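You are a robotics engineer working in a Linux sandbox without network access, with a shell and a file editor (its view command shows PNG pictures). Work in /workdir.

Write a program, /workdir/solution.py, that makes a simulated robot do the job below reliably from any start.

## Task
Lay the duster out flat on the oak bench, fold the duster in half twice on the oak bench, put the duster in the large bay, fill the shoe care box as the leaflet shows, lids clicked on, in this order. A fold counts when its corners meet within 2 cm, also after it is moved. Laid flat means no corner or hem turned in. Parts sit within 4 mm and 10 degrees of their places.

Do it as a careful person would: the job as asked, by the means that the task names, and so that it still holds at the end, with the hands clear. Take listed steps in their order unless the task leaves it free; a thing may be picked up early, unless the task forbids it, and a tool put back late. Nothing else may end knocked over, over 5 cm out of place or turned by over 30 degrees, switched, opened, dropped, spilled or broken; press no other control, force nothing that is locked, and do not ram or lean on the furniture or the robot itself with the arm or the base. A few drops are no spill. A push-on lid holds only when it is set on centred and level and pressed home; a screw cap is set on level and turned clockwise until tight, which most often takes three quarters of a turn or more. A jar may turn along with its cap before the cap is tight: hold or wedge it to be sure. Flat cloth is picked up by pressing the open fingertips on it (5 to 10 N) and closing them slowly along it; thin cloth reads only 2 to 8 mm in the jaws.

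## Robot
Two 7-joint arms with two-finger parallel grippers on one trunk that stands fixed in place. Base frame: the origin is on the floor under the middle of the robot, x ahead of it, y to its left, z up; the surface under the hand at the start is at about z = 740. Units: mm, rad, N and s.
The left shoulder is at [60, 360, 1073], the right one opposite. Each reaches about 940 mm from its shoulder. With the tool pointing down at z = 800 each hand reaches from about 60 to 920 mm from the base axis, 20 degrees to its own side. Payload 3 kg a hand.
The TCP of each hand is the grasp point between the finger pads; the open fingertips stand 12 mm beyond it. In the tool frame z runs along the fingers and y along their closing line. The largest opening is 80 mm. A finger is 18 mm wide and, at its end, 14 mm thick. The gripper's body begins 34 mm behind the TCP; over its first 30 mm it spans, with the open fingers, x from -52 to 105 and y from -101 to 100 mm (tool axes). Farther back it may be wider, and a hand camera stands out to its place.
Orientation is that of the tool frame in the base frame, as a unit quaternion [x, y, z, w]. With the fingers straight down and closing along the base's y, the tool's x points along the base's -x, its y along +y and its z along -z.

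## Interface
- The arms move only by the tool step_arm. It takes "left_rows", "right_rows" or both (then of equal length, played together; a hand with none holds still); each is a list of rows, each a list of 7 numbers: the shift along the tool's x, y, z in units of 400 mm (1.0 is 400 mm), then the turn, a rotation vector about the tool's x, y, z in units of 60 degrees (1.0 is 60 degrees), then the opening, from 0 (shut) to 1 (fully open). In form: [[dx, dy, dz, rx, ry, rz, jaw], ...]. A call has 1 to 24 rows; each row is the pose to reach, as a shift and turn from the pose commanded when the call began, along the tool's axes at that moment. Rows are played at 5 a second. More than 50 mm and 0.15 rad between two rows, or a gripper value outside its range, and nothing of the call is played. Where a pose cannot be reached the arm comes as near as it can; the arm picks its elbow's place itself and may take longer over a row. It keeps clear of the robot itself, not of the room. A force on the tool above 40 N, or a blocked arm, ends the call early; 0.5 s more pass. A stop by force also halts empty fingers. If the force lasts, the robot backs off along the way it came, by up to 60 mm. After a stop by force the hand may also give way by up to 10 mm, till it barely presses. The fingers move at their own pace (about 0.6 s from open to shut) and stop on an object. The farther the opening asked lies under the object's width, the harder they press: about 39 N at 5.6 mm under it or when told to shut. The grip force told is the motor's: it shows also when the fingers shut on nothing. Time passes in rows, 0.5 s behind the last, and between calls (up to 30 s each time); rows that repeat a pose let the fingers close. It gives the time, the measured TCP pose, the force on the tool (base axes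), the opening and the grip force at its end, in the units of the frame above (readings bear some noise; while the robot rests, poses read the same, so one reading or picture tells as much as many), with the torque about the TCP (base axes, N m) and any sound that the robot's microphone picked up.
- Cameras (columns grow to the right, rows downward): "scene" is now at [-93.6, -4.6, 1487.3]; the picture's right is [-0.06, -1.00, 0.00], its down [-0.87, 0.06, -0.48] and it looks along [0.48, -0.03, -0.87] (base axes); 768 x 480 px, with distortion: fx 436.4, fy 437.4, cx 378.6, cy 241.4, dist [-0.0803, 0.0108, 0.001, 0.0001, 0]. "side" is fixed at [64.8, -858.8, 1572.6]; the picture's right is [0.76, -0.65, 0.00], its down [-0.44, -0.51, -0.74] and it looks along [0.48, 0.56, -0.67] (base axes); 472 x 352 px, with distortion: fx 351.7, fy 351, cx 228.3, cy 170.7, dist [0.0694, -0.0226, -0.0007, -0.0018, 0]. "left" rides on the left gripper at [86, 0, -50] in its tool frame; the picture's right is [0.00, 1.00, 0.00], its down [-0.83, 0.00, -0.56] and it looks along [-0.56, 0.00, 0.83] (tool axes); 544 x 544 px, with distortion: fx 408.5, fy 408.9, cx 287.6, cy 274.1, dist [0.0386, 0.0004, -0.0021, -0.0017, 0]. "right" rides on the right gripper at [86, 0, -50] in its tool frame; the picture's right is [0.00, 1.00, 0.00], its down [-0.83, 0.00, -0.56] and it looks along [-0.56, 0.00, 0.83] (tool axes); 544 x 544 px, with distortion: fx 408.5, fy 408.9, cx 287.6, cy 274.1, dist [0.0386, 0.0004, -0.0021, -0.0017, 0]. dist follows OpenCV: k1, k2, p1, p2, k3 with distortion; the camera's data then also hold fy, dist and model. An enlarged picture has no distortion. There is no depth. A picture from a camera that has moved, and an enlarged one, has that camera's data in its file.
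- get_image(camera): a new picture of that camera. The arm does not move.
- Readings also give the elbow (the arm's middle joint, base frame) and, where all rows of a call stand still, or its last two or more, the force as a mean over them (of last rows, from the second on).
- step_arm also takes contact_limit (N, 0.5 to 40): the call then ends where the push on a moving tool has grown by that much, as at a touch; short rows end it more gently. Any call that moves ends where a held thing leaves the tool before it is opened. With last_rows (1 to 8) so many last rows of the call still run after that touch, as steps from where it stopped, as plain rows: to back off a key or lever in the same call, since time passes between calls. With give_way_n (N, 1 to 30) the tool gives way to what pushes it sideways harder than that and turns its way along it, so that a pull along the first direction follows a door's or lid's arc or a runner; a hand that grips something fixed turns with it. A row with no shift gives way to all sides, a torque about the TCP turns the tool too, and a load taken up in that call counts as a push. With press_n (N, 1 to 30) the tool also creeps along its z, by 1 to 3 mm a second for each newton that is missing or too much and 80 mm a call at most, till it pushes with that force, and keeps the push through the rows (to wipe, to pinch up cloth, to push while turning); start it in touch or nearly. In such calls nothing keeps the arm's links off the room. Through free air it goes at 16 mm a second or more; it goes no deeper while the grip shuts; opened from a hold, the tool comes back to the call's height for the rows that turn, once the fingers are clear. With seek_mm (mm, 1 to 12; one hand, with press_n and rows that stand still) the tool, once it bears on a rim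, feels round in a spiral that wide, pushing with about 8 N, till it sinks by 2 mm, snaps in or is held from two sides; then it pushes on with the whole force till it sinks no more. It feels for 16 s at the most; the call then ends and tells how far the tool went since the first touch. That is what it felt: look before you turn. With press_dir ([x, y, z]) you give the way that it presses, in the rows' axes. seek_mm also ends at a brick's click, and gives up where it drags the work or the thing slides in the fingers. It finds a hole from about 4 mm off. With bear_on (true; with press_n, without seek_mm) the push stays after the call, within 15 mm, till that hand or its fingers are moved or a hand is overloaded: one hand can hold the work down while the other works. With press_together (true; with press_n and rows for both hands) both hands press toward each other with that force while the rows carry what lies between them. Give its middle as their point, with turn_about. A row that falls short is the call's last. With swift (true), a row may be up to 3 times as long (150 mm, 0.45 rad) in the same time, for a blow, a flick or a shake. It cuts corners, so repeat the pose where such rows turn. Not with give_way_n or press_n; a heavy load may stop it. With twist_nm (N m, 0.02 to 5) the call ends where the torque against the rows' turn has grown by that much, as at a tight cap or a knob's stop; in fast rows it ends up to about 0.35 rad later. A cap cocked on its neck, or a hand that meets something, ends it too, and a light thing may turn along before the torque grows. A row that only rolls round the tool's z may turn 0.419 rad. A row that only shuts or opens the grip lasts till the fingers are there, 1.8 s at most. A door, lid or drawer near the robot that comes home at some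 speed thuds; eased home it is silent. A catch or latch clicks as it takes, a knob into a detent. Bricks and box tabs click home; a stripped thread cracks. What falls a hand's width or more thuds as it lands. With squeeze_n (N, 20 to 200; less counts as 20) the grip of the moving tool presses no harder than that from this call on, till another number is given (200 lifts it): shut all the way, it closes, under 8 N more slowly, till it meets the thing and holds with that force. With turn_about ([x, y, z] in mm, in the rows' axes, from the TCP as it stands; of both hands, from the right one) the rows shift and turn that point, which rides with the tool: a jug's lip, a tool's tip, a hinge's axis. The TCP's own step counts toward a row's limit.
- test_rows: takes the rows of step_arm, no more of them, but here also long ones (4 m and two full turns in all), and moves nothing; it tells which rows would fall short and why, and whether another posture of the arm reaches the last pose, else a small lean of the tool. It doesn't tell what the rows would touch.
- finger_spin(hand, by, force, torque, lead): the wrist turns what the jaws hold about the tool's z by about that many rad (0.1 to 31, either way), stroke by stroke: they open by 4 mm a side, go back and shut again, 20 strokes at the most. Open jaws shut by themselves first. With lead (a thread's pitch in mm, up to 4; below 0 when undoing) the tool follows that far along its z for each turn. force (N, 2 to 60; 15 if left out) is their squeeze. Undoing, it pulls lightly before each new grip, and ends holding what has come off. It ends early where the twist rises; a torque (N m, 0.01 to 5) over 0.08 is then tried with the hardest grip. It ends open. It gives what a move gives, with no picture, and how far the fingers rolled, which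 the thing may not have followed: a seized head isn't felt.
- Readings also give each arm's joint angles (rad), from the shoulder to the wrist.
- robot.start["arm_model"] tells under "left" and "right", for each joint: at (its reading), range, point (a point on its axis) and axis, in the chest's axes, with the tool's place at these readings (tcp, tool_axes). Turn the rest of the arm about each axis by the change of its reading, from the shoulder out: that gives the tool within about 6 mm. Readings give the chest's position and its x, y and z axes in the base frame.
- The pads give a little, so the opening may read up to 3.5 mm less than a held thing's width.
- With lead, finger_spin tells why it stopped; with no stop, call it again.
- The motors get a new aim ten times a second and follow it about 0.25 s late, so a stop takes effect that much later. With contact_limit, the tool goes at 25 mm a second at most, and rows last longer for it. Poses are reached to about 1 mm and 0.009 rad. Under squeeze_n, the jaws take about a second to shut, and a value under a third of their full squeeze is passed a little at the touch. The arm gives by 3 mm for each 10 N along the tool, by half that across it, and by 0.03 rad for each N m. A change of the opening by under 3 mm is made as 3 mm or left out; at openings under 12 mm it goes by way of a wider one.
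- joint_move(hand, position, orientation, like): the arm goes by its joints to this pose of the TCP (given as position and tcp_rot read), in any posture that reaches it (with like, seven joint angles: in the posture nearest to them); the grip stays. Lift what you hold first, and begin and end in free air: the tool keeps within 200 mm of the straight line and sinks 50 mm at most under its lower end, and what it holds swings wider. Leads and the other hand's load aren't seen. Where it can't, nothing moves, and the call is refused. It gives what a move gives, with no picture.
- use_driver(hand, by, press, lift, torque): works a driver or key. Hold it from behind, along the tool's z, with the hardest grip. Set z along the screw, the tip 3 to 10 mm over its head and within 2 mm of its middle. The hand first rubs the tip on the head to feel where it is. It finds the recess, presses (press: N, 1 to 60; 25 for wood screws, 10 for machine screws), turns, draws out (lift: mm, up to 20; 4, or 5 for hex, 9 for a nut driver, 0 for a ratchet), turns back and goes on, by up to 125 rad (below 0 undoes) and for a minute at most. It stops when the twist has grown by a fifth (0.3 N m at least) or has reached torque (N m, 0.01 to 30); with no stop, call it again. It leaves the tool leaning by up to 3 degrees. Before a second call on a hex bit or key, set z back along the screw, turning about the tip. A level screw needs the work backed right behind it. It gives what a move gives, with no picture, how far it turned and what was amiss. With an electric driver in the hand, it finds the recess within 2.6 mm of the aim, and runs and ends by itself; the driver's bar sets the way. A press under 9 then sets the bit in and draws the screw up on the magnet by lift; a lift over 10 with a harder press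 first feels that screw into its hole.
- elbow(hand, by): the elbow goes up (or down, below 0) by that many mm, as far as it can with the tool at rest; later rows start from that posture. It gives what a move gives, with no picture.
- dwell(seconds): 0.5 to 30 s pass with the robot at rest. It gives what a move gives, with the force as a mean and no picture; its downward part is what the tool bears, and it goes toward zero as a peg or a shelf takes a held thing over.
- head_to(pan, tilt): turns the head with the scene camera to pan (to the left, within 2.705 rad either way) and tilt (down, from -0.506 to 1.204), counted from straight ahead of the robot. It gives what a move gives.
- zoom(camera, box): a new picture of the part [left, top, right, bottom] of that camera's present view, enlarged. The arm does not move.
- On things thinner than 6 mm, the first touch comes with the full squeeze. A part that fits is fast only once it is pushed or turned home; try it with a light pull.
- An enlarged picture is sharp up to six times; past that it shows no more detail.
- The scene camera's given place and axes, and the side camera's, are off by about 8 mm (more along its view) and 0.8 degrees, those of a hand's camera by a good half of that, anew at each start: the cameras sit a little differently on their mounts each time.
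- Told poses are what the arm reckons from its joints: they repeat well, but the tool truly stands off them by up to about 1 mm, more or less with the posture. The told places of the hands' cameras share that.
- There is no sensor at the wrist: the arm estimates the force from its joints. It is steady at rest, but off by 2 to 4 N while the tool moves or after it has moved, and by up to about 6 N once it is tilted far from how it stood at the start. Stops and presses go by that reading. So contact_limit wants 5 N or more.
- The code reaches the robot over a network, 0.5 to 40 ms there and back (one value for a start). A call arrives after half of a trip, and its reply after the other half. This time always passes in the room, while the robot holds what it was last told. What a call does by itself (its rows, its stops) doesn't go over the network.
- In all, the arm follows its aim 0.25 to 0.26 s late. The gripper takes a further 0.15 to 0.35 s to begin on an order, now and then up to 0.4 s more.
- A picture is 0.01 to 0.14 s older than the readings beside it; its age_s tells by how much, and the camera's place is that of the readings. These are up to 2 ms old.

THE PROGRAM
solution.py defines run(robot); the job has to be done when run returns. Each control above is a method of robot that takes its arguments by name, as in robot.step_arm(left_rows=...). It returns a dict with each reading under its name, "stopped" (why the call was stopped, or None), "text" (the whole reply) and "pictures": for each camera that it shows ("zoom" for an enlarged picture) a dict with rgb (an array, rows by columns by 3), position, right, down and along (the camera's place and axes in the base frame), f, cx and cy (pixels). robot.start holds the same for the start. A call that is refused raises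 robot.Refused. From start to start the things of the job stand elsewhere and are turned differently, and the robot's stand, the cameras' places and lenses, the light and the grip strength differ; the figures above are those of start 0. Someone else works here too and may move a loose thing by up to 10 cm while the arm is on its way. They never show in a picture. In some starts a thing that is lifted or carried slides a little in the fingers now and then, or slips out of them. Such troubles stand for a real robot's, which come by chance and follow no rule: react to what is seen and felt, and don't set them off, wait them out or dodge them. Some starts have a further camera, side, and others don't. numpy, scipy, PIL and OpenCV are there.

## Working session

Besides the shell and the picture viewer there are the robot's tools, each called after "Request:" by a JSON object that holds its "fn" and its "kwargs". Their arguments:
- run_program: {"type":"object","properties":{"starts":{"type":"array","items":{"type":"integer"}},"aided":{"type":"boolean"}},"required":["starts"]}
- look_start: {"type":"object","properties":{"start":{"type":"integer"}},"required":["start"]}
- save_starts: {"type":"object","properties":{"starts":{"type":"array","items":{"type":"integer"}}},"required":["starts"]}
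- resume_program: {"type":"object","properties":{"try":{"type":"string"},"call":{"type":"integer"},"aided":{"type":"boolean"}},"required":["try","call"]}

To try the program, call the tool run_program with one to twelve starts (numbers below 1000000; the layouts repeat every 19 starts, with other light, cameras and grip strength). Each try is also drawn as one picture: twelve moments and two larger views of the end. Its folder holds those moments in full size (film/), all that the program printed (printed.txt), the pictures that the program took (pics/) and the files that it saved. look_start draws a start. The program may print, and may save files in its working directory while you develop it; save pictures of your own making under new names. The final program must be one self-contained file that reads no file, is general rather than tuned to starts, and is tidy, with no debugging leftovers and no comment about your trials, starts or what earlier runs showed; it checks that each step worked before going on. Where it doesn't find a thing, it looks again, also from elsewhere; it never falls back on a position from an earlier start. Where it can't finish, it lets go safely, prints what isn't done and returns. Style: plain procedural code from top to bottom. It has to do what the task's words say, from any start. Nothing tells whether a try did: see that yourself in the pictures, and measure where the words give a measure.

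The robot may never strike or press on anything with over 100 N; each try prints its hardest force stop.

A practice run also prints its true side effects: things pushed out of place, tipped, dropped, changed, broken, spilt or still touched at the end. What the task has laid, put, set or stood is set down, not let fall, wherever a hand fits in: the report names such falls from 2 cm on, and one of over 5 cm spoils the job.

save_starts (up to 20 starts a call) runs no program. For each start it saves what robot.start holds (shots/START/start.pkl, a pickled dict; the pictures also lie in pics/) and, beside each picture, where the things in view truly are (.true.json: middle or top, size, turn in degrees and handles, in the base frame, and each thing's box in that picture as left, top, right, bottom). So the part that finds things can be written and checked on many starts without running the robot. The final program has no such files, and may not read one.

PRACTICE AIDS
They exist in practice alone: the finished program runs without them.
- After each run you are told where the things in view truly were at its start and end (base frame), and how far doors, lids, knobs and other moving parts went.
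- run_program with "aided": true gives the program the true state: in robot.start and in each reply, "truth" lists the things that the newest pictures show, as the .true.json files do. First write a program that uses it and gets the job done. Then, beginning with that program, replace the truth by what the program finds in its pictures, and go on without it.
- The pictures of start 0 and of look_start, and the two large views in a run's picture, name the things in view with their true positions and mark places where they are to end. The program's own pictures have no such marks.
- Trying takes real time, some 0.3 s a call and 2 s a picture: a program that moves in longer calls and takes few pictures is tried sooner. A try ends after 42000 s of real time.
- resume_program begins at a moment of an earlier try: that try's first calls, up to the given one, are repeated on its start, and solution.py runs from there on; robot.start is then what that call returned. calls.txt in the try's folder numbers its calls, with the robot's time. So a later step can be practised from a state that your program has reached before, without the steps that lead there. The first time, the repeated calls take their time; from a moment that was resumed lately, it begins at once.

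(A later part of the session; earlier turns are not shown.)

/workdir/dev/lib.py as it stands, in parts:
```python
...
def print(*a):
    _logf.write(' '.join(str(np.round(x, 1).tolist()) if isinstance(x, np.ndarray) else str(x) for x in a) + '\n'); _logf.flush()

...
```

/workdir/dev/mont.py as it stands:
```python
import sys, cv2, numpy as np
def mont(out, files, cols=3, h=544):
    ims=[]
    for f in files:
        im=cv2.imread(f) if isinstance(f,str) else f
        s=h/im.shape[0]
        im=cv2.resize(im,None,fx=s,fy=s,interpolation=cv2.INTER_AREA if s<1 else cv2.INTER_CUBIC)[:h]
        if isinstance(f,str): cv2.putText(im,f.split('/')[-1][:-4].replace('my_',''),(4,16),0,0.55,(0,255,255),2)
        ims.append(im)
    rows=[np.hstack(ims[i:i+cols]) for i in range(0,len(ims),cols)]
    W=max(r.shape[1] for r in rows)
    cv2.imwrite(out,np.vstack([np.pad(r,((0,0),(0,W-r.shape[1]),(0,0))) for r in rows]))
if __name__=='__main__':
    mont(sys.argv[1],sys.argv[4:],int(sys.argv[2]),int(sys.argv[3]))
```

Request:
{"fn": "run_program", "kwargs": {"starts": [2,3,4,5,6,9,10,13,15,17,18,1], "aided": true}}

```text
start 2: the program ran to its end; ended at 94 s after 52 calls; force stops 1, the hardest at 40 N; side effects: none; picture: runs/009_start2/film.png
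truly, at the start (base frame, mm): duster middle [539.0, 62.0, 758.0], its own corners [[604.0, -27.0, 757.0], [549.0, 26.0, 741.0], [464.0, 79.0, 741.0], [502.0, -36.0, 746.0]], 27% lying open; oak bench top [745.0, 38.0, 740.0], turned -90.0 degrees; large bay top [617.0, -260.0, 748.0], turned -98.0 degrees; shoe care box middle [679.0, -268.0, 758.0], turned -98.0 degrees; polish tin middle [560.0, 293.0, 755.0], turned -90.0 degrees; polish tin middle [560.0, 443.0, 755.0], turned -90.0 degrees; polish tin middle [560.0, 368.0, 755.0], turned -90.0 degrees; polish dauber middle [775.0, 388.0, 790.0], turned -90.0 degrees; polish dauber middle [775.0, 448.0, 790.0], turned -90.0 degrees; shining brush middle [718.0, 328.0, 763.0], turned -90.0 degrees; polish lid middle [645.0, 368.0, 750.0], turned -90.0 degrees; polish lid middle [645.0, 293.0, 750.0], turned -90.0 degrees; polish lid middle [645.0, 443.0, 750.0], turned -90.0 degrees; shoe care leaflet middle [875.0, 38.0, 873.0], turned -90.0 degrees
truly, at the end (base frame, mm): duster middle [474.0, -98.0, 753.0], its own corners [[515.0, -167.0, 741.0], [427.0, 7.0, 741.0], [650.0, -152.0, 757.0], [386.0, -38.0, 775.0]], 31% lying open; oak bench top [745.0, 38.0, 740.0], turned -90.0 degrees; large bay top [607.0, -258.0, 748.0], turned -96.0 degrees; shoe care box middle [669.0, -265.0, 758.0], turned -96.0 degrees; polish tin middle [560.0, 293.0, 755.0], turned -90.0 degrees; polish tin middle [560.0, 443.0, 755.0], turned -90.0 degrees; polish tin middle [560.0, 368.0, 755.0], turned -90.0 degrees; polish dauber middle [775.0, 388.0, 790.0], turned -90.0 degrees; polish dauber middle [775.0, 448.0, 790.0], turned -90.0 degrees; shining brush middle [718.0, 328.0, 763.0], turned -90.0 degrees; polish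 lid middle [645.0, 368.0, 750.0], turned -90.0 degrees; polish lid middle [645.0, 293.0, 750.0], turned -90.0 degrees; polish lid middle [645.0, 443.0, 750.0], turned -90.0 degrees; polish tray middle [660.0, 368.0, 756.0], turned -90.0 degrees; yellow t-shirt middle [842.0, 649.0, 772.0], its own corners (two of the hem, then the upper outer ends) [[921.0, 653.0, 741.0], [849.0, 645.0, 741.0], [793.0, 748.0, 741.0], [896.0, 572.0, 741.0]], the middle of its top edge [758.0, 672.0, 745.0], 20% lying open

start 3: the program ran to its end; ended at 97 s after 52 calls; force stops 0; side effects: none; picture: runs/009_start3/film.png
truly, at the start (base frame, mm): duster middle [539.0, -38.0, 758.0], its own corners [[604.0, -127.0, 757.0], [549.0, -74.0, 741.0], [464.0, -21.0, 741.0], [502.0, -136.0, 746.0]], 27% lying open; oak bench top [745.0, -62.0, 740.0], turned -90.0 degrees; large bay top [568.0, -354.0, 748.0], turned -105.0 degrees; shoe care box middle [629.0, -370.0, 758.0], turned -105.0 degrees; polish tin middle [574.0, 218.0, 755.0], turned -91.0 degrees; polish tin middle [576.0, 368.0, 755.0], turned -91.0 degrees; polish tin middle [575.0, 293.0, 755.0], turned -91.0 degrees; polish dauber middle [790.0, 310.0, 790.0], turned -91.0 degrees; polish dauber middle [791.0, 370.0, 790.0], turned -91.0 degrees; shining brush middle [733.0, 251.0, 763.0], turned -91.0 degrees; polish lid middle [660.0, 292.0, 750.0], turned -91.0 degrees; polish lid middle [659.0, 217.0, 750.0], turned -91.0 degrees; polish lid middle [661.0, 367.0, 750.0], turned -91.0 degrees; polish tray middle [675.0, 292.0, 756.0], turned -91.0 degrees; shoe care leaflet middle [875.0, -62.0, 873.0], turned -90.0 degrees
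truly, at the end (base frame, mm): duster middle [530.0, 2.0, 748.0], its own corners [[632.0, 95.0, 744.0], [503.0, 67.0, 741.0], [400.0, -50.0, 745.0], [482.0, -122.0, 741.0]], 46% lying open; oak bench top [745.0, -62.0, 740.0], turned -90.0 degrees; large bay top [568.0, -354.0, 748.0], turned -105.0 degrees; shoe care box middle [629.0, -370.0, 758.0], turned -105.0 degrees; polish tin middle [574.0, 218.0, 755.0], turned -91.0 degrees; polish tin middle [576.0, 368.0, 755.0], turned -91.0 degrees; polish tin middle [575.0, 293.0, 755.0], turned -91.0 degrees; polish dauber middle [790.0, 310.0, 790.0], turned -91.0 degrees; polish dauber middle [791.0, 370.0, 790.0], turned -91.0 degrees; shining brush middle [733.0, 251.0, 763.0], turned -91.0 degrees; polish lid middle [660.0, 292.0, 750.0], turned -91.0 degrees; polish lid middle [659.0, 217.0, 750.0], turned -91.0 degrees; polish lid middle [661.0, 367.0, 750.0], turned -91.0 degrees; polish tray middle [675.0, 292.0, 756.0], turned -91.0 degrees; yellow t-shirt middle [842.0, 549.0, 772.0], its own corners (two of the hem, then the upper outer ends) [[921.0, 553.0, 741.0], [849.0, 545.0, 741.0], [793.0, 648.0, 741.0], [896.0, 472.0, 741.0]], the middle of its top edge [758.0, 572.0, 745.0], 20% lying open; shoe care leaflet middle [884.0, -64.0, 873.0], turned -91.0 degrees

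start 4: the program crashed; ended at 57 s after 30 calls; force stops 0; side effects: none; picture: runs/009_start4/film.png
truly, at the start (base frame, mm): duster middle [489.0, 12.0, 758.0], its own corners [[554.0, -77.0, 757.0], [499.0, -24.0, 741.0], [414.0, 29.0, 741.0], [452.0, -86.0, 746.0]], 27% lying open; oak bench top [695.0, -12.0, 740.0], turned -90.0 degrees; large bay top [537.0, -342.0, 748.0], turned -97.0 degrees; shoe care box middle [599.0, -350.0, 758.0], turned -97.0 degrees; polish tin middle [510.0, 244.0, 755.0], turned -90.0 degrees; polish tin middle [510.0, 394.0, 755.0], turned -90.0 degrees; polish tin middle [510.0, 319.0, 755.0], turned -90.0 degrees; polish dauber middle [725.0, 339.0, 790.0], turned -90.0 degrees; polish dauber middle [725.0, 399.0, 790.0], turned -90.0 degrees; shining brush middle [668.0, 279.0, 763.0], turned -90.0 degrees; polish lid middle [595.0, 319.0, 750.0], turned -90.0 degrees; polish lid middle [595.0, 244.0, 750.0], turned -90.0 degrees; polish lid middle [595.0, 394.0, 750.0], turned -90.0 degrees; polish tray middle [610.0, 319.0, 756.0], turned -90.0 degrees; shoe care leaflet middle [825.0, -12.0, 873.0], turned -90.0 degrees
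truly, at the end (base frame, mm): duster middle [433.0, -141.0, 749.0], its own corners [[469.0, -122.0, 741.0], [372.0, -234.0, 743.0], [626.0, -157.0, 742.0], [352.0, -220.0, 757.0]], 37% lying open; oak bench top [695.0, -12.0, 740.0], turned -90.0 degrees; large bay top [537.0, -342.0, 748.0], turned -97.0 degrees; shoe care box middle [599.0, -350.0, 758.0], turned -97.0 degrees; polish tin middle [510.0, 244.0, 755.0], turned -90.0 degrees; polish tin middle [510.0, 394.0, 755.0], turned -90.0 degrees; polish tin middle [510.0, 319.0, 755.0], turned -90.0 degrees; polish dauber middle [725.0, 339.0, 790.0], turned -90.0 degrees; polish dauber middle [725.0, 399.0, 790.0], turned -90.0 degrees; shining brush middle [668.0, 279.0, 763.0], turned -90.0 degrees; polish lid middle [595.0, 319.0, 750.0], turned -90.0 degrees; polish lid middle [595.0, 244.0, 750.0], turned -90.0 degrees; polish lid middle [595.0, 394.0, 750.0], turned -90.0 degrees; polish tray middle [610.0, 319.0, 756.0], turned -90.0 degrees; yellow t-shirt middle [792.0, 599.0, 772.0], its own corners (two of the hem, then the upper outer ends) [[871.0, 603.0, 741.0], [799.0, 595.0, 741.0], [743.0, 698.0, 741.0], [846.0, 522.0, 741.0]], the middle of its top edge [708.0, 622.0, 745.0], 20% lying open
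solution.py:198: RuntimeWarning: invalid value encountered in divide
  u = at(c[k[0]] + c[k[1]] - c[k[2]] - c[k[3]], 0); u /= np.linalg.norm(u); a = angle(u) - 90; s = unit(a)
Traceback (most recent call last):
  File "solution.py", line 200, in run
    G = {far: c[k[2]] + ia * u - 14 * s, near: c[k[3]] + ia * u + 14 * s}; R = {h: ori(a) for h in HANDS}
                                                                                   ~~~^^^
  File "solution.py", line 19, in ori
    return Rot.from_euler('ZYX', [yaw, -pitch, roll], degrees=True) * DOWN
           ~~~~~~~~~~~~~~~~~~~~~~~~~~~~~~~~~~~~~~~~~~~~~~~~~~~~~~~~~^~~~~~
  File "scipy/spatial/transform/_rotation.pyx", line 2692, in scipy.spatial.transform._rotation.Rotation.__mul__
  File "scipy/spatial/transform/_rotation.pyx", line 870, in scipy.spatial.transform._rotation.Rotation.__init__
ValueError: Found zero norm quaternions in `quat`.

start 5: the program crashed; ended at 74 s after 37 calls; force stops 0; side effects: none; picture: runs/009_start5/film.png
truly, at the start (base frame, mm): duster middle [489.0, 62.0, 758.0], its own corners [[554.0, -27.0, 757.0], [499.0, 26.0, 741.0], [414.0, 79.0, 741.0], [452.0, -36.0, 746.0]], 27% lying open; oak bench top [695.0, 38.0, 740.0], turned -90.0 degrees; large bay top [540.0, -303.0, 748.0], turned -97.0 degrees; shoe care box middle [602.0, -311.0, 758.0], turned -97.0 degrees; polish tin middle [507.0, 316.0, 755.0], turned -95.0 degrees; polish tin middle [520.0, 466.0, 755.0], turned -95.0 degrees; polish tin middle [513.0, 391.0, 755.0], turned -95.0 degrees; polish dauber middle [729.0, 392.0, 790.0], turned -95.0 degrees; polish dauber middle [734.0, 452.0, 790.0], turned -95.0 degrees; shining brush middle [667.0, 338.0, 763.0], turned -95.0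 degrees; polish lid middle [598.0, 384.0, 750.0], turned -95.0 degrees; polish lid middle [591.0, 309.0, 750.0], turned -95.0 degrees; polish lid middle [605.0, 458.0, 750.0], turned -95.0 degrees; polish tray middle [613.0, 382.0, 756.0], turned -95.0 degrees; shoe care leaflet middle [825.0, 38.0, 873.0], turned -90.0 degrees
truly, at the end (base frame, mm): duster middle [561.0, 19.0, 747.0], its own corners [[717.0, 87.0, 741.0], [517.0, 68.0, 741.0], [372.0, -24.0, 745.0], [628.0, -159.0, 756.0]], 73% lying open; oak bench top [695.0, 38.0, 740.0], turned -90.0 degrees; large bay top [540.0, -303.0, 748.0], turned -97.0 degrees; shoe care box middle [602.0, -311.0, 758.0], turned -97.0 degrees; polish tin middle [507.0, 316.0, 755.0], turned -95.0 degrees; polish tin middle [520.0, 466.0, 755.0], turned -95.0 degrees; polish tin middle [513.0, 391.0, 755.0], turned -95.0 degrees; polish dauber middle [729.0, 392.0, 790.0], turned -95.0 degrees; polish dauber middle [734.0, 452.0, 790.0], turned -95.0 degrees; shining brush middle [667.0, 338.0, 763.0], turned -95.0 degrees; polish lid middle [598.0, 384.0, 750.0], turned -95.0 degrees; polish lid middle [591.0, 309.0, 750.0], turned -95.0 degrees; polish lid middle [605.0, 458.0, 750.0], turned -95.0 degrees; shoe care leaflet middle [825.0, 38.0, 873.0], turned -90.0 degrees
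Traceback (most recent call last):
  File "solution.py", line 204, in run
    fold(G, {far: c[k[1]] - short * u - 14 * s, near: c[k[0]] - short * u + 14 * s}, R)
    ~~~~^^^^^^^^^^^^^^^^^^^^^^^^^^^^^^^^^^^^^^^^^^^^^^^^^^^^^^^^^^^^^^^^^^^^^^^^^^^^^^^
  File "solution.py", line 149, in fold
    play(paths)
    ~~~~^^^^^^^
  File "solution.py", line 33, in play
    r = g.last = g.robot.step_arm(**{h + '_rows': [row(h, *w) for w in p[i:i + 24]] for h, p in paths.items()}, **kw)
                 ~~~~~~~~~~~~~~~~^^^^^^^^^^^^^^^^^^^^^^^^^^^^^^^^^^^^^^^^^^^^^^^^^^^^^^^^^^^^^^^^^^^^^^^^^^^^^^^^^^^^
Refused: row 1 steps farther than a row can; nothing moved

start 6: the program crashed; ended at 66 s after 35 calls; force stops 0; side effects: sc cloth on the floor; picture: runs/009_start6/film.png
truly, at the start (base frame, mm): duster middle [439.0, 12.0, 758.0], its own corners [[504.0, -77.0, 757.0], [449.0, -24.0, 741.0], [364.0, 29.0, 741.0], [402.0, -86.0, 746.0]], 27% lying open; oak bench top [645.0, -12.0, 740.0], turned -90.0 degrees; large bay top [481.0, -314.0, 748.0], turned -121.0 degrees; shoe care box middle [535.0, -346.0, 758.0], turned -121.0 degrees; polish tin middle [474.0, 269.0, 755.0], turned -90.0 degrees; polish tin middle [473.0, 419.0, 755.0], turned -90.0 degrees; polish tin middle [473.0, 344.0, 755.0], turned -90.0 degrees; polish dauber middle [688.0, 366.0, 790.0], turned -90.0 degrees; polish dauber middle [688.0, 426.0, 790.0], turned -90.0 degrees; shining brush middle [632.0, 305.0, 763.0], turned -90.0 degrees; polish lid middle [558.0, 344.0, 750.0], turned -90.0 degrees; polish lid middle [559.0, 269.0, 750.0], turned -90.0 degrees; polish lid middle [558.0, 419.0, 750.0], turned -90.0 degrees; polish tray middle [573.0, 345.0, 756.0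], turned -90.0 degrees; shoe care leaflet middle [775.0, -12.0, 873.0], turned -90.0 degrees
truly, at the end (base frame, mm): duster middle [257.0, -165.0, 14.0], its own corners [[171.0, -259.0, 9.0], [314.0, -92.0, 37.0], [375.0, -171.0, 1.0], [138.0, -241.0, 2.0]], 25% lying open; oak bench top [645.0, -12.0, 740.0], turned -90.0 degrees; large bay top [481.0, -314.0, 748.0], turned -121.0 degrees; shoe care box middle [535.0, -346.0, 758.0], turned -121.0 degrees; polish tin middle [474.0, 269.0, 755.0], turned -90.0 degrees; polish tin middle [473.0, 419.0, 755.0], turned -90.0 degrees; polish tin middle [473.0, 344.0, 755.0], turned -90.0 degrees; polish dauber middle [688.0, 366.0, 790.0], turned -90.0 degrees; polish dauber middle [688.0, 426.0, 790.0], turned -90.0 degrees; shining brush middle [632.0, 305.0, 763.0], turned -90.0 degrees; polish lid middle [558.0, 344.0, 750.0], turned -90.0 degrees; polish lid middle [559.0, 269.0, 750.0], turned -90.0 degrees; polish lid middle [558.0, 419.0, 750.0], turned -90.0 degrees; shoe care leaflet middle [775.0, -12.0, 873.0], turned -90.0 degrees; polish tray middle [573.0, 345.0, 756.0], turned -90.0 degrees
Traceback (most recent call last):
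  File "solution.py", line 204, in run
    fold(G, {far: c[k[1]] - short * u - 14 * s, near: c[k[0]] - short * u + 14 * s}, R)
    ~~~~^^^^^^^^^^^^^^^^^^^^^^^^^^^^^^^^^^^^^^^^^^^^^^^^^^^^^^^^^^^^^^^^^^^^^^^^^^^^^^^
  File "solution.py", line 149, in fold
    play(paths)
    ~~~~^^^^^^^
  File "solution.py", line 33, in play
    r = g.last = g.robot.step_arm(**{h + '_rows': [row(h, *w) for w in p[i:i + 24]] for h, p in paths.items()}, **kw)
                 ~~~~~~~~~~~~~~~~^^^^^^^^^^^^^^^^^^^^^^^^^^^^^^^^^^^^^^^^^^^^^^^^^^^^^^^^^^^^^^^^^^^^^^^^^^^^^^^^^^^^
Refused: row 1 steps farther than a row can; nothing moved

start 9: the program crashed; ended at 68 s after 31 calls; force stops 0; side effects: none; picture: runs/009_start9/film.png
truly, at the start (base frame, mm): duster middle [489.0, 62.0, 758.0], its own corners [[554.0, -27.0, 757.0], [499.0, 26.0, 741.0], [414.0, 79.0, 741.0], [452.0, -36.0, 746.0]], 27% lying open; oak bench top [695.0, 38.0, 740.0], turned -90.0 degrees; large bay top [555.0, -264.0, 748.0], turned -121.0 degrees; shoe care box middle [609.0, -296.0, 758.0], turned -121.0 degrees; polish tin middle [538.0, 334.0, 755.0], turned -93.0 degrees; polish tin middle [546.0, 484.0, 755.0], turned -93.0 degrees; polish tin middle [542.0, 409.0, 755.0], turned -93.0 degrees; polish dauber middle [758.0, 418.0, 790.0], turned -93.0 degrees; polish dauber middle [761.0, 478.0, 790.0], turned -93.0 degrees; shining brush middle [698.0, 361.0, 763.0], turned -93.0 degrees; polish lid middle [627.0, 405.0, 750.0], turned -93.0 degrees; polish lid middle [623.0, 330.0, 750.0], turned -93.0 degrees; polish lid middle [631.0, 480.0, 750.0], turned -93.0 degrees; polish tray middle [642.0, 404.0, 756.0], turned -93.0 degrees; shoe care leaflet middle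 [835.0, 43.0, 873.0], turned -90.0 degrees
truly, at the end (base frame, mm): duster middle [429.0, -101.0, 750.0], its own corners [[425.0, -90.0, 747.0], [254.0, -44.0, 717.0], [376.0, -130.0, 754.0], [627.0, -97.0, 761.0]], 37% lying open; oak bench top [695.0, 38.0, 740.0], turned -90.0 degrees; large bay top [555.0, -264.0, 748.0], turned -121.0 degrees; shoe care box middle [609.0, -296.0, 758.0], turned -121.0 degrees; polish tin middle [538.0, 334.0, 755.0], turned -93.0 degrees; polish tin middle [546.0, 484.0, 755.0], turned -93.0 degrees; polish tin middle [542.0, 409.0, 755.0], turned -93.0 degrees; polish dauber middle [758.0, 418.0, 790.0], turned -93.0 degrees; polish dauber middle [761.0, 478.0, 790.0], turned -93.0 degrees; shining brush middle [698.0, 361.0, 763.0], turned -93.0 degrees; polish lid middle [627.0, 405.0, 750.0], turned -93.0 degrees; polish lid middle [623.0, 330.0, 750.0], turned -93.0 degrees; polish lid middle [631.0, 480.0, 750.0], turned -93.0 degrees; polish tray middle [642.0, 404.0, 756.0], turned -93.0 degrees; yellow t-shirt middle [792.0, 649.0, 772.0], its own corners (two of the hem, then the upper outer ends) [[871.0, 653.0, 741.0], [799.0, 645.0, 741.0], [743.0, 748.0, 741.0], [846.0, 572.0, 741.0]], the middle of its top edge [708.0, 672.0, 745.0], 20% lying open
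solution.py:198: RuntimeWarning: invalid value encountered in divide
  u = at(c[k[0]] + c[k[1]] - c[k[2]] - c[k[3]], 0); u /= np.linalg.norm(u); a = angle(u) - 90; s = unit(a)
Traceback (most recent call last):
  File "solution.py", line 200, in run
    G = {far: c[k[2]] + ia * u - 14 * s, near: c[k[3]] + ia * u + 14 * s}; R = {h: ori(a) for h in HANDS}
                                                                                   ~~~^^^
  File "solution.py", line 19, in ori
    return Rot.from_euler('ZYX', [yaw, -pitch, roll], degrees=True) * DOWN
           ~~~~~~~~~~~~~~~~~~~~~~~~~~~~~~~~~~~~~~~~~~~~~~~~~~~~~~~~~^~~~~~
  File "scipy/spatial/transform/_rotation.pyx", line 2692, in scipy.spatial.transform._rotation.Rotation.__mul__
  File "scipy/spatial/transform/_rotation.pyx", line 870, in scipy.spatial.transform._rotation.Rotation.__init__
ValueError: Found zero norm quaternions in `quat`.

start 10: the program ran to its end; ended at 92 s after 52 calls; force stops 0; side effects: none; picture: runs/009_start10/film.png
truly, at the start (base frame, mm): duster middle [489.0, 62.0, 758.0], its own corners [[554.0, -27.0, 757.0], [499.0, 26.0, 741.0], [414.0, 79.0, 741.0], [452.0, -36.0, 746.0]], 27% lying open; oak bench top [695.0, 38.0, 740.0], turned -90.0 degrees; large bay top [557.0, -281.0, 748.0], turned -112.0 degrees; shoe care box middle [615.0, -304.0, 758.0], turned -112.0 degrees; polish tin middle [539.0, 320.0, 755.0], turned -92.0 degrees; polish tin middle [545.0, 470.0, 755.0], turned -92.0 degrees; polish tin middle [542.0, 395.0, 755.0], turned -92.0 degrees; polish dauber middle [758.0, 407.0, 790.0], turned -92.0 degrees; polish dauber middle [760.0, 467.0, 790.0], turned -92.0 degrees; shining brush middle [699.0, 349.0, 763.0], turned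 -92.0 degrees; polish lid middle [627.0, 392.0, 750.0], turned -92.0 degrees; polish lid middle [624.0, 317.0, 750.0], turned -92.0 degrees; polish lid middle [630.0, 467.0, 750.0], turned -92.0 degrees; polish tray middle [642.0, 391.0, 756.0], turned -92.0 degrees; shoe care leaflet middle [825.0, 38.0, 873.0], turned -90.0 degrees
truly, at the end (base frame, mm): duster middle [448.0, 102.0, 748.0], its own corners [[528.0, 230.0, 741.0], [346.0, 133.0, 741.0], [359.0, 108.0, 752.0], [364.0, 81.0, 751.0]], 34% lying open; oak bench top [695.0, 38.0, 740.0], turned -90.0 degrees; large bay top [557.0, -281.0, 748.0], turned -112.0 degrees; shoe care box middle [615.0, -304.0, 758.0], turned -112.0 degrees; polish tin middle [539.0, 320.0, 755.0], turned -92.0 degrees; polish tin middle [545.0, 470.0, 755.0], turned -92.0 degrees; polish tin middle [542.0, 395.0, 755.0], turned -92.0 degrees; polish dauber middle [758.0, 407.0, 790.0], turned -92.0 degrees; polish dauber middle [760.0, 467.0, 790.0], turned -92.0 degrees; shining brush middle [699.0, 349.0, 763.0], turned -92.0 degrees; polish lid middle [627.0, 392.0, 750.0], turned -92.0 degrees; polish lid middle [624.0, 317.0, 750.0], turned -92.0 degrees; polish lid middle [630.0, 467.0, 750.0], turned -92.0 degrees; polish tray middle [642.0, 391.0, 756.0], turned -92.0 degrees; yellow t-shirt middle [792.0, 649.0, 772.0], its own corners (two of the hem, then the upper outer ends) [[871.0, 653.0, 741.0], [799.0, 645.0, 741.0], [743.0, 748.0, 741.0], [846.0, 572.0, 741.0]], the middle of its top edge [708.0, 672.0, 745.0], 20% lying open

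start 13: the program ran to its end; ended at 92 s after 52 calls; force stops 1, the hardest at 40 N; side effects: none; picture: runs/009_start13/film.png
truly, at the start (base frame, mm): duster middle [489.0, -38.0, 758.0], its own corners [[554.0, -127.0, 757.0], [499.0, -74.0, 741.0], [414.0, -21.0, 741.0], [452.0, -136.0, 746.0]], 27% lying open; oak bench top [695.0, -62.0, 740.0], turned -90.0 degrees; large bay top [545.0, -414.0, 748.0], turned -86.0 degrees; shoe care box middle [607.0, -409.0, 758.0], turned -86.0 degrees; polish tin middle [508.0, 211.0, 755.0], turned -93.0 degrees; polish tin middle [515.0, 360.0, 755.0], turned -93.0 degrees; polish tin middle [511.0, 285.0, 755.0], turned -93.0 degrees; polish dauber middle [727.0, 296.0, 790.0], turned -93.0 degrees; polish dauber middle [730.0, 356.0, 790.0], turned -93.0 degrees; shining brush middle [667.0, 238.0, 763.0], turned -93.0 degrees; polish lid middle [596.0, 282.0, 750.0], turned -93.0 degrees; polish lid middle [593.0, 207.0, 750.0], turned -93.0 degrees; polish lid middle [600.0, 357.0, 750.0], turned -93.0 degrees; polish tray middle [611.0, 281.0, 756.0], turned -93.0 degrees; shoe care leaflet middle [825.0, -62.0, 873.0], turned -90.0 degrees
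truly, at the end (base frame, mm): duster middle [465.0, -40.0, 750.0], its own corners [[599.0, -76.0, 741.0], [384.0, 101.0, 741.0], [447.0, -123.0, 741.0], [533.0, -130.0, 742.0]], 46% lying open; oak bench top [695.0, -62.0, 740.0], turned -90.0 degrees; large bay top [545.0, -414.0, 748.0], turned -86.0 degrees; shoe care box middle [607.0, -409.0, 758.0], turned -86.0 degrees; polish tin middle [508.0, 211.0, 755.0], turned -93.0 degrees; polish tin middle [515.0, 360.0, 755.0], turned -93.0 degrees; polish tin middle [511.0, 285.0, 755.0], turned -93.0 degrees; polish dauber middle [727.0, 296.0, 790.0], turned -93.0 degrees; polish dauber middle [730.0, 356.0, 790.0], turned -93.0 degrees; shining brush middle [667.0, 238.0, 763.0], turned -93.0 degrees; polish lid middle [596.0, 282.0, 750.0], turned -93.0 degrees; polish lid middle [593.0, 207.0, 750.0], turned -93.0 degrees; polish lid middle [600.0, 357.0, 750.0], turned -93.0 degrees; polish tray middle [611.0, 281.0, 756.0], turned -93.0 degrees; yellow t-shirt middle [792.0, 549.0, 772.0], its own corners (two of the hem, then the upper outer ends) [[871.0, 553.0, 741.0], [799.0, 545.0, 741.0], [743.0, 647.0, 741.0], [847.0, 472.0, 741.0]], the middle of its top edge [708.0, 571.0, 745.0], 20% lying open; shoe care leaflet middle [844.0, -65.0, 873.0], turned -94.0 degrees

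start 15: the program crashed; ended at 81 s after 47 calls; force stops 0; side effects: none; picture: runs/009_start15/film.png
truly, at the start (base frame, mm): duster middle [589.0, 12.0, 758.0], its own corners [[654.0, -77.0, 757.0], [599.0, -23.0, 741.0], [514.0, 29.0, 741.0], [552.0, -86.0, 746.0]], 27% lying open; oak bench top [795.0, -12.0, 740.0], turned -90.0 degrees; large bay top [605.0, -251.0, 748.0], turned -112.0 degrees; shoe care box middle [664.0, -274.0, 758.0], turned -112.0 degrees; polish tin middle [608.0, 295.0, 755.0], turned -98.0 degrees; polish tin middle [629.0, 443.0, 755.0], turned -98.0 degrees; polish tin middle [619.0, 369.0, 755.0], turned -98.0 degrees; polish dauber middle [835.0, 359.0, 790.0], turned -98.0 degrees; polish dauber middle [843.0, 418.0, 790.0], turned -98.0 degrees; shining brush middle [770.0, 307.0, 763.0], turned -98.0 degrees; polish lid middle [703.0, 357.0, 750.0], turned -98.0 degrees; polish lid middle [692.0, 283.0, 750.0], turned -98.0 degrees; polish lid middle [713.0, 431.0, 750.0], turned -98.0 degrees; polish tray middle [718.0, 355.0, 756.0], turned -98.0 degrees
truly, at the end (base frame, mm): duster middle [547.0, -76.0, 751.0], its own corners [[608.0, -53.0, 741.0], [377.0, -34.0, 738.0], [441.0, -142.0, 749.0], [682.0, -149.0, 743.0]], 36% lying open; oak bench top [795.0, -12.0, 740.0], turned -90.0 degrees; large bay top [605.0, -251.0, 748.0], turned -112.0 degrees; shoe care box middle [664.0, -274.0, 758.0], turned -112.0 degrees; polish tin middle [609.0, 295.0, 755.0], turned -98.0 degrees; polish tin middle [630.0, 444.0, 755.0], turned -98.0 degrees; polish tin middle [619.0, 370.0, 755.0], turned -98.0 degrees; polish dauber middle [835.0, 360.0, 790.0], turned -98.0 degrees;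 polish dauber middle [843.0, 420.0, 790.0], turned -98.0 degrees; shining brush middle [770.0, 309.0, 763.0], turned -98.0 degrees; polish lid middle [704.0, 358.0, 750.0], turned -98.0 degrees; polish lid middle [693.0, 284.0, 750.0], turned -98.0 degrees; polish lid middle [714.0, 432.0, 750.0], turned -98.0 degrees; shoe care leaflet middle [936.0, -15.0, 873.0], turned -90.0 degrees
Traceback (most recent call last):
  File "solution.py", line 214, in run
    fold(G, {'left': Nl + short * s - 14 * u, 'right': Nl + short * s - 134 * u}, R, z1=768)
    ~~~~^^^^^^^^^^^^^^^^^^^^^^^^^^^^^^^^^^^^^^^^^^^^^^^^^^^^^^^^^^^^^^^^^^^^^^^^^^^^^^^^^^^^
  File "solution.py", line 149, in fold
    play(paths)
    ~~~~^^^^^^^
  File "solution.py", line 33, in play
    r = g.last = g.robot.step_arm(**{h + '_rows': [row(h, *w) for w in p[i:i + 24]] for h, p in paths.items()}, **kw)
                 ~~~~~~~~~~~~~~~~^^^^^^^^^^^^^^^^^^^^^^^^^^^^^^^^^^^^^^^^^^^^^^^^^^^^^^^^^^^^^^^^^^^^^^^^^^^^^^^^^^^^
Refused: row 1 steps farther than a row can; nothing moved

start 17: the program ran to its end; ended at 98 s after 52 calls; force stops 2, the hardest at 40 N; side effects: none; picture: runs/009_start17/film.png
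truly, at the start (base frame, mm): duster middle [489.0, 12.0, 758.0], its own corners [[554.0, -77.0, 757.0], [499.0, -24.0, 741.0], [414.0, 29.0, 741.0], [452.0, -86.0, 746.0]], 27% lying open; oak bench top [695.0, -12.0, 740.0], turned -90.0 degrees; large bay top [531.0, -337.0, 748.0], turned -99.0 degrees; shoe care box middle [593.0, -347.0, 758.0], turned -99.0 degrees; polish tin middle [540.0, 257.0, 755.0], turned -82.0 degrees; polish tin middle [518.0, 406.0, 755.0], turned -82.0 degrees; polish tin middle [529.0, 331.0, 755.0], turned -82.0 degrees; polish dauber middle [739.0, 382.0, 790.0], turned -82.0 degrees; polish dauber middle [730.0, 442.0, 790.0], turned -82.0 degrees; shining brush middle [691.0, 315.0, 763.0], turned -82.0 degrees; polish lid middle [613.0, 344.0, 750.0], turned -82.0 degrees; polish lid middle [624.0, 269.0, 750.0], turned -82.0 degrees; polish lid middle [602.0, 418.0, 750.0], turned -82.0 degrees; polish tray middle [628.0, 346.0, 756.0], turned -82.0 degrees; shoe care leaflet middle [825.0, -12.0, 873.0], turned -90.0 degrees
truly, at the end (base frame, mm): duster middle [569.0, 60.0, 746.0], its own corners [[725.0, 108.0, 745.0], [463.0, 198.0, 741.0], [474.0, -64.0, 744.0], [692.0, 88.0, 780.0]], 59% lying open; oak bench top [695.0, -12.0, 740.0], turned -90.0 degrees; large bay top [531.0, -337.0, 748.0], turned -99.0 degrees; shoe care box middle [593.0, -347.0, 758.0], turned -99.0 degrees; polish tin middle [540.0, 257.0, 755.0], turned -82.0 degrees; polish tin middle [518.0, 406.0, 755.0], turned -82.0 degrees; polish tin middle [529.0, 331.0, 755.0], turned -82.0 degrees; polish dauber middle [739.0, 382.0, 790.0], turned -82.0 degrees; polish dauber middle [730.0, 442.0, 790.0], turned -82.0 degrees; shining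 brush middle [691.0, 315.0, 763.0], turned -82.0 degrees; polish lid middle [613.0, 344.0, 750.0], turned -82.0 degrees; polish lid middle [624.0, 269.0, 750.0], turned -82.0 degrees; polish lid middle [602.0, 418.0, 750.0], turned -82.0 degrees; polish tray middle [628.0, 346.0, 756.0], turned -82.0 degrees; yellow t-shirt middle [792.0, 599.0, 772.0], its own corners (two of the hem, then the upper outer ends) [[871.0, 603.0, 741.0], [799.0, 595.0, 741.0], [743.0, 698.0, 741.0], [846.0, 522.0, 741.0]], the middle of its top edge [708.0, 622.0, 745.0], 20% lying open

start 18: the program ran to its end; ended at 94 s after 52 calls; force stops 1, the hardest at 40 N; side effects: none; picture: runs/009_start18/film.png
truly, at the start (base frame, mm): duster middle [489.0, 62.0, 758.0], its own corners [[554.0, -27.0, 757.0], [499.0, 26.0, 741.0], [414.0, 79.0, 741.0], [452.0, -36.0, 746.0]], 27% lying open; oak bench top [695.0, 38.0, 740.0], turned -90.0 degrees; large bay top [502.0, -258.0, 748.0], turned -100.0 degrees; shoe care box middle [563.0, -268.0, 758.0], turned -100.0 degrees; polish tin middle [516.0, 358.0, 755.0], turned -99.0 degrees; polish tin middle [541.0, 506.0, 755.0], turned -99.0 degrees; polish tin middle [529.0, 432.0, 755.0], turned -99.0 degrees; polish dauber middle [744.0, 416.0, 790.0], turned -99.0 degrees; polish dauber middle [754.0, 476.0, 790.0], turned -99.0 degrees; shining brush middle [678.0, 367.0, 763.0], turned -99.0 degrees; polish lid middle [612.0, 418.0, 750.0], turned -99.0 degrees; polish lid middle [600.0, 344.0, 750.0], turned -99.0 degrees; polish lid middle [625.0, 492.0, 750.0], turned -99.0 degrees; polish tray middle [627.0, 416.0, 756.0], turned -99.0 degrees; shoe care leaflet middle [825.0, 38.0, 873.0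], turned -90.0 degrees
truly, at the end (base frame, mm): duster middle [461.0, 120.0, 746.0], its own corners [[608.0, 211.0, 745.0], [357.0, 163.0, 741.0], [364.0, 144.0, 757.0], [379.0, 105.0, 765.0]], 34% lying open; oak bench top [695.0, 38.0, 740.0], turned -90.0 degrees; large bay top [502.0, -258.0, 748.0], turned -100.0 degrees; shoe care box middle [563.0, -268.0, 758.0], turned -100.0 degrees; polish tin middle [516.0, 358.0, 755.0], turned -99.0 degrees; polish tin middle [541.0, 506.0, 755.0], turned -99.0 degrees; polish tin middle [529.0, 432.0, 755.0], turned -99.0 degrees; polish dauber middle [744.0, 416.0, 790.0], turned -99.0 degrees; polish dauber middle [754.0, 476.0, 790.0], turned -99.0 degrees; shining brush middle [678.0, 367.0, 763.0], turned -99.0 degrees; polish lid middle [612.0, 418.0, 750.0], turned -99.0 degrees; polish lid middle [600.0, 344.0, 750.0], turned -99.0 degrees; polish lid middle [625.0, 492.0, 750.0], turned -99.0 degrees; polish tray middle [627.0, 416.0, 756.0], turned -99.0 degrees; yellow t-shirt middle [792.0, 649.0, 772.0], its own corners (two of the hem, then the upper outer ends) [[871.0, 653.0, 741.0], [799.0, 645.0, 741.0], [743.0, 748.0, 741.0], [846.0, 572.0, 741.0]], the middle of its top edge [708.0, 672.0, 745.0], 20% lying open

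start 1: the program ran to its end; ended at 99 s after 52 calls; force stops 1, the hardest at 43 N; side effects: none; picture: runs/009_start1/film.png
truly, at the start (base frame, mm): duster middle [539.0, -138.0, 758.0], its own corners [[604.0, -227.0, 757.0], [549.0, -174.0, 741.0], [464.0, -121.0, 741.0], [502.0, -236.0, 746.0]], 27% lying open; oak bench top [745.0, -162.0, 740.0], turned -90.0 degrees; large bay top [546.0, -499.0, 748.0], turned -82.0 degrees; shoe care box middle [608.0, -490.0, 758.0], turned -82.0 degrees; polish tin middle [563.0, 116.0, 755.0], turned -91.0 degrees; polish tin middle [564.0, 266.0, 755.0], turned -91.0 degrees; polish tin middle [564.0, 191.0, 755.0], turned -91.0 degrees; polish dauber middle [779.0, 209.0, 790.0], turned -91.0 degrees; polish dauber middle [779.0, 269.0, 790.0], turned -91.0 degrees; shining brush middle [721.0, 149.0, 763.0], turned -91.0 degrees; polish lid middle [649.0, 190.0, 750.0], turned -91.0 degrees; polish lid middle [648.0, 115.0, 750.0], turned -91.0 degrees; polish lid middle [649.0, 265.0, 750.0], turned -91.0 degrees; polish tray middle [664.0, 190.0, 756.0], turned -91.0 degrees
truly, at the end (base frame, mm): duster middle [380.0, -170.0, 751.0], its own corners [[405.0, -171.0, 757.0], [330.0, -178.0, 682.0], [333.0, -243.0, 671.0], [421.0, -236.0, 741.0]], 20% lying open; oak bench top [745.0, -162.0, 740.0], turned -90.0 degrees; large bay top [546.0, -499.0, 748.0], turned -82.0 degrees; shoe care box middle [608.0, -490.0, 758.0], turned -82.0 degrees; polish tin middle [563.0, 116.0, 755.0], turned -91.0 degrees; polish tin middle [564.0, 266.0, 755.0], turned -91.0 degrees; polish tin middle [564.0, 191.0, 755.0], turned -91.0 degrees; polish dauber middle [779.0, 209.0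, 790.0], turned -91.0 degrees; polish dauber middle [779.0, 269.0, 790.0], turned -91.0 degrees; shining brush middle [721.0, 149.0, 763.0], turned -91.0 degrees; polish lid middle [649.0, 190.0, 750.0], turned -91.0 degrees; polish lid middle [648.0, 115.0, 750.0], turned -91.0 degrees; polish lid middle [649.0, 265.0, 750.0], turned -91.0 degrees; polish tray middle [664.0, 190.0, 756.0], turned -91.0 degrees; yellow t-shirt middle [842.0, 449.0, 772.0], its own corners (two of the hem, then the upper outer ends) [[921.0, 453.0, 741.0], [849.0, 445.0, 741.0], [793.0, 548.0, 741.0], [897.0, 372.0, 741.0]], the middle of its top edge [758.0, 472.0, 745.0], 20% lying open; shoe care leaflet middle [884.0, -172.0, 873.0], turned -92.0 degrees
```

```bash
cd /workdir; for k in 2 3 4 5 6 9 10 13 15 17 18 1; do echo "== $k"; python3 - <<EOF
import re
o=[]
for l in open('runs/009_start$k/log.txt'):
    l=l.strip()
    if l.startswith(('pinch','laid','folded','span')): o.append(l.split()[0][:2]+(l.split()[1] if l.startswith('span') else '')+':'+'/'.join(re.findall(r'open=([\d.]+)',l)))
    elif l.startswith('NOTE'): o.append('N['+l[5:].split('[')[0]+l.split('[',1)[1][1:62]+']') if 'as much as was asked' not in l else None
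    elif l.startswith('variant'): o.append(l)
    elif re.match(r'[bcf] t',l): o.append('<'+l[0]+' '+l.split(']]')[1]+'>')
print(' '.join(o))
EOF
done
```

```text
== 2
variant 0 14 40 0 pi:1.8 pi:2.1 sp233:1.8/2.1 la:1.8/1.9 <b  0.89 764.0> pi:0.0 pi:1.8 sp296:0.0/1.8 la:0.0/1.8 <c  0.32 779.0> pi:2.1 pi:3.4 fo:2.1 fo:3.4 <f  0.31 788.0> N[82.7 stopped in row 5 (left hand): the force on the tool passed it] pi:0.0 pi:0.0 fo:0.0 fo:0.0
== 3
variant 1 14 40 0 pi:1.9 pi:3.4 sp276:3.1/1.9 la:3.0/1.9 <b  0.71 777.0> N[42.6 left hand out of reach, approached as far as the arm can: row] N[43.5 left hand out of reach, approached as far as the arm can: row] pi:0.0 pi:0.0 sp297:0.0/0.0 la:0.0/0.0 <c  0.71 775.0> pi:2.4 pi:1.9 N[74.8 right hand out of reach, approached as far as the arm can: ro] fo:2.2 fo:2.5 N[77.4 the left wrist leant on something, up to 19 N', 'stopped in r] N[80.5 the right forearm leant on something, up to 5 N']] <f  0.55 763.0> pi:1.1 pi:0.0 fo:1.1 fo:0.0
== 4
variant 0 4 36 0 pi:1.5 pi:2.4 sp267:1.4/2.4 la:1.4/2.4 <b  0.96 759.0> pi:0.0 pi:1.9 sp296:0.0/1.9 la:0.0/1.9 <c  0.37 786.0>
== 5
variant 1 4 36 0 pi:1.8 pi:2.6 sp277:2.6/1.8 la:2.6/1.8 <b  0.73 778.0> N[37.2 left hand out of reach, approached as far as the arm can: row] N[38.6 left hand out of reach, approached as far as the arm can: row] pi:0.0 pi:0.0 N[41.6 left hand out of reach, approached as far as the arm can: row] sp295:0.0/0.0 la:0.0/0.0 <c  0.73 779.0> N[70.5 left hand out of reach, approached as far as the arm can: row] N[71.7 left hand out of reach, approached as far as the arm can: row] pi:0.0 pi:0.0
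== 6
variant 0 8 30 0 pi:0.0 pi:2.4 sp295:0.0/2.3 N[26.7 left hand out of reach, approached as far as the arm can: row] la:0.0/2.3 <b  0.25 54.0> N[34.9 right hand out of reach, approached as far as the arm can: ro] N[36.9 right hand out of reach, approached as far as the arm can: ro] pi:0.0 pi:0.0 sp295:0.0/0.0 la:0.0/0.0 <c  0.25 54.0> N[62.4 right hand out of reach, approached as far as the arm can: ro] N[63.6 right hand out of reach, approached as far as the arm can: ro] pi:0.0 pi:0.0
== 9
variant 1 8 30 0 pi:1.8 pi:0.0 sp297:0.0/1.8 la:0.0/1.8 <b  0.37 774.0> N[39.4 left hand out of reach, approached as far as the arm can: row] N[40.7 left hand out of reach, approached as far as the arm can: row] pi:0.0 pi:0.0 N[43.8 left hand out of reach, approached as far as the arm can: row] sp297:0.0/0.0 la:0.0/0.0 <c  0.37 774.0>
== 10
variant 0 14 40 1 pi:2.0 pi:2.4 sp235:1.6/2.4 la:1.6/2.4 <b  0.95 767.0> pi:1.6 pi:2.4 sp233:1.6/2.4 la:1.6/2.4 <c  0.99 754.0> pi:2.4 pi:2.0 fo:2.0 fo:2.0 <f  0.47 763.0> pi:2.4 pi:0.0 fo:2.4 fo:0.0
== 13
variant 1 14 40 1 pi:1.9 pi:2.5 sp264:2.5/1.9 la:2.5/1.9 <b  0.75 780.0> N[38.6 stopped in row 4 (left hand): the force on the tool passed it] pi:2.2 pi:1.9 sp242:2.2/1.9 la:2.2/1.9 <c  1.0 754.0> pi:0.0 pi:1.9 fo:1.9 fo:0.0 <f  0.61 771.0> pi:0.0 pi:1.9 fo:0.0 fo:1.9
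== 15
variant 0 4 36 1 pi:0.0 pi:2.3 sp296:0.0/2.3 la:0.0/2.3 <b  0.42 771.0> N[39.1 left hand out of reach, approached as far as the arm can: row] N[40.4 left hand out of reach, approached as far as the arm can: row] pi:0.0 pi:0.0 sp296:0.0/0.0 la:0.0/0.0 <c  0.42 771.0> pi:2.3 pi:2.1 N[71.0 the left forearm leant on something, up to 26 N', 'stopped in] fo:2.3 fo:2.1 N[74.3 the left forearm leant on something, up to 9 N', 'stopped in ] N[76.1 left hand out of reach, approached as far as the arm can: row] <f  0.36 786.0> N[77.1 left hand out of reach, approached as far as the arm can: row] N[79.1 right hand out of reach, approached as far as the arm can: ro] pi:0.0 pi:0.0
== 17
variant 1 4 36 1 pi:1.8 pi:2.2 sp281:2.2/1.8 la:2.2/1.8 <b  0.85 769.0> N[45.0 stopped in row 4 (left hand): the force on the tool passed it] pi:0.0 pi:0.0 sp295:0.0/0.0 la:0.0/0.0 <c  0.85 770.0> pi:2.2 pi:0.0 N[76.3 right hand out of reach, approached as far as the arm can: ro] fo:2.2 fo:0.0 <f  0.58 781.0> N[86.8 stopped in row 5 (left hand): the force on the tool passed it] pi:0.0 pi:0.0 fo:0.0 fo:0.0
== 18
variant 0 8 30 1 pi:1.4 N[15.3 right hand out of reach, approached as far as the arm can: ro] pi:2.3 sp283:1.4/2.3 la:1.4/2.3 <b  0.98 753.0> pi:2.0 pi:2.3 sp259:2.0/2.2 la:2.0/2.2 <c  1.0 754.0> pi:1.6 pi:2.0 fo:1.6 fo:2.0 <f  0.46 759.0> N[84.4 stopped in row 4 (right hand): the force on the tool passed i] pi:2.0 pi:19.1 fo:2.0 fo:0.0
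== 1
variant 1 8 30 1 pi:1.8 N[15.9 left hand out of reach, approached as far as the arm can: row] N[17.1 left hand out of reach, approached as far as the arm can: row] pi:0.0 sp296:0.0/1.8 la:0.0/1.8 <b  0.44 771.0> N[40.5 left hand out of reach, approached as far as the arm can: row] N[43.8 left hand out of reach, approached as far as the arm can: row] pi:0.0 pi:0.0 sp296:0.0/0.0 la:0.0/0.0 <c  0.44 772.0> pi:3.4 pi:2.4 N[77.1 stopped in row 16 (right hand): the held thing left the tool;] fo:0.0 fo:3.2 <f  0.2 789.0> pi:0.0 pi:0.0 fo:0.0 fo:0.0
```

```bash
cd /workdir; python3 dev/mont.py tmp/a.png 4 230 $(for k in 2 3 4 5 6 9 10 13 15 17 18 1; do echo runs/009_start$k/my_b.png; done) $(for k in 2 3 4 5 6 9 10 13 ; do echo runs/009_start$k/my_bh.png; done)
```

```text
(no output)
```

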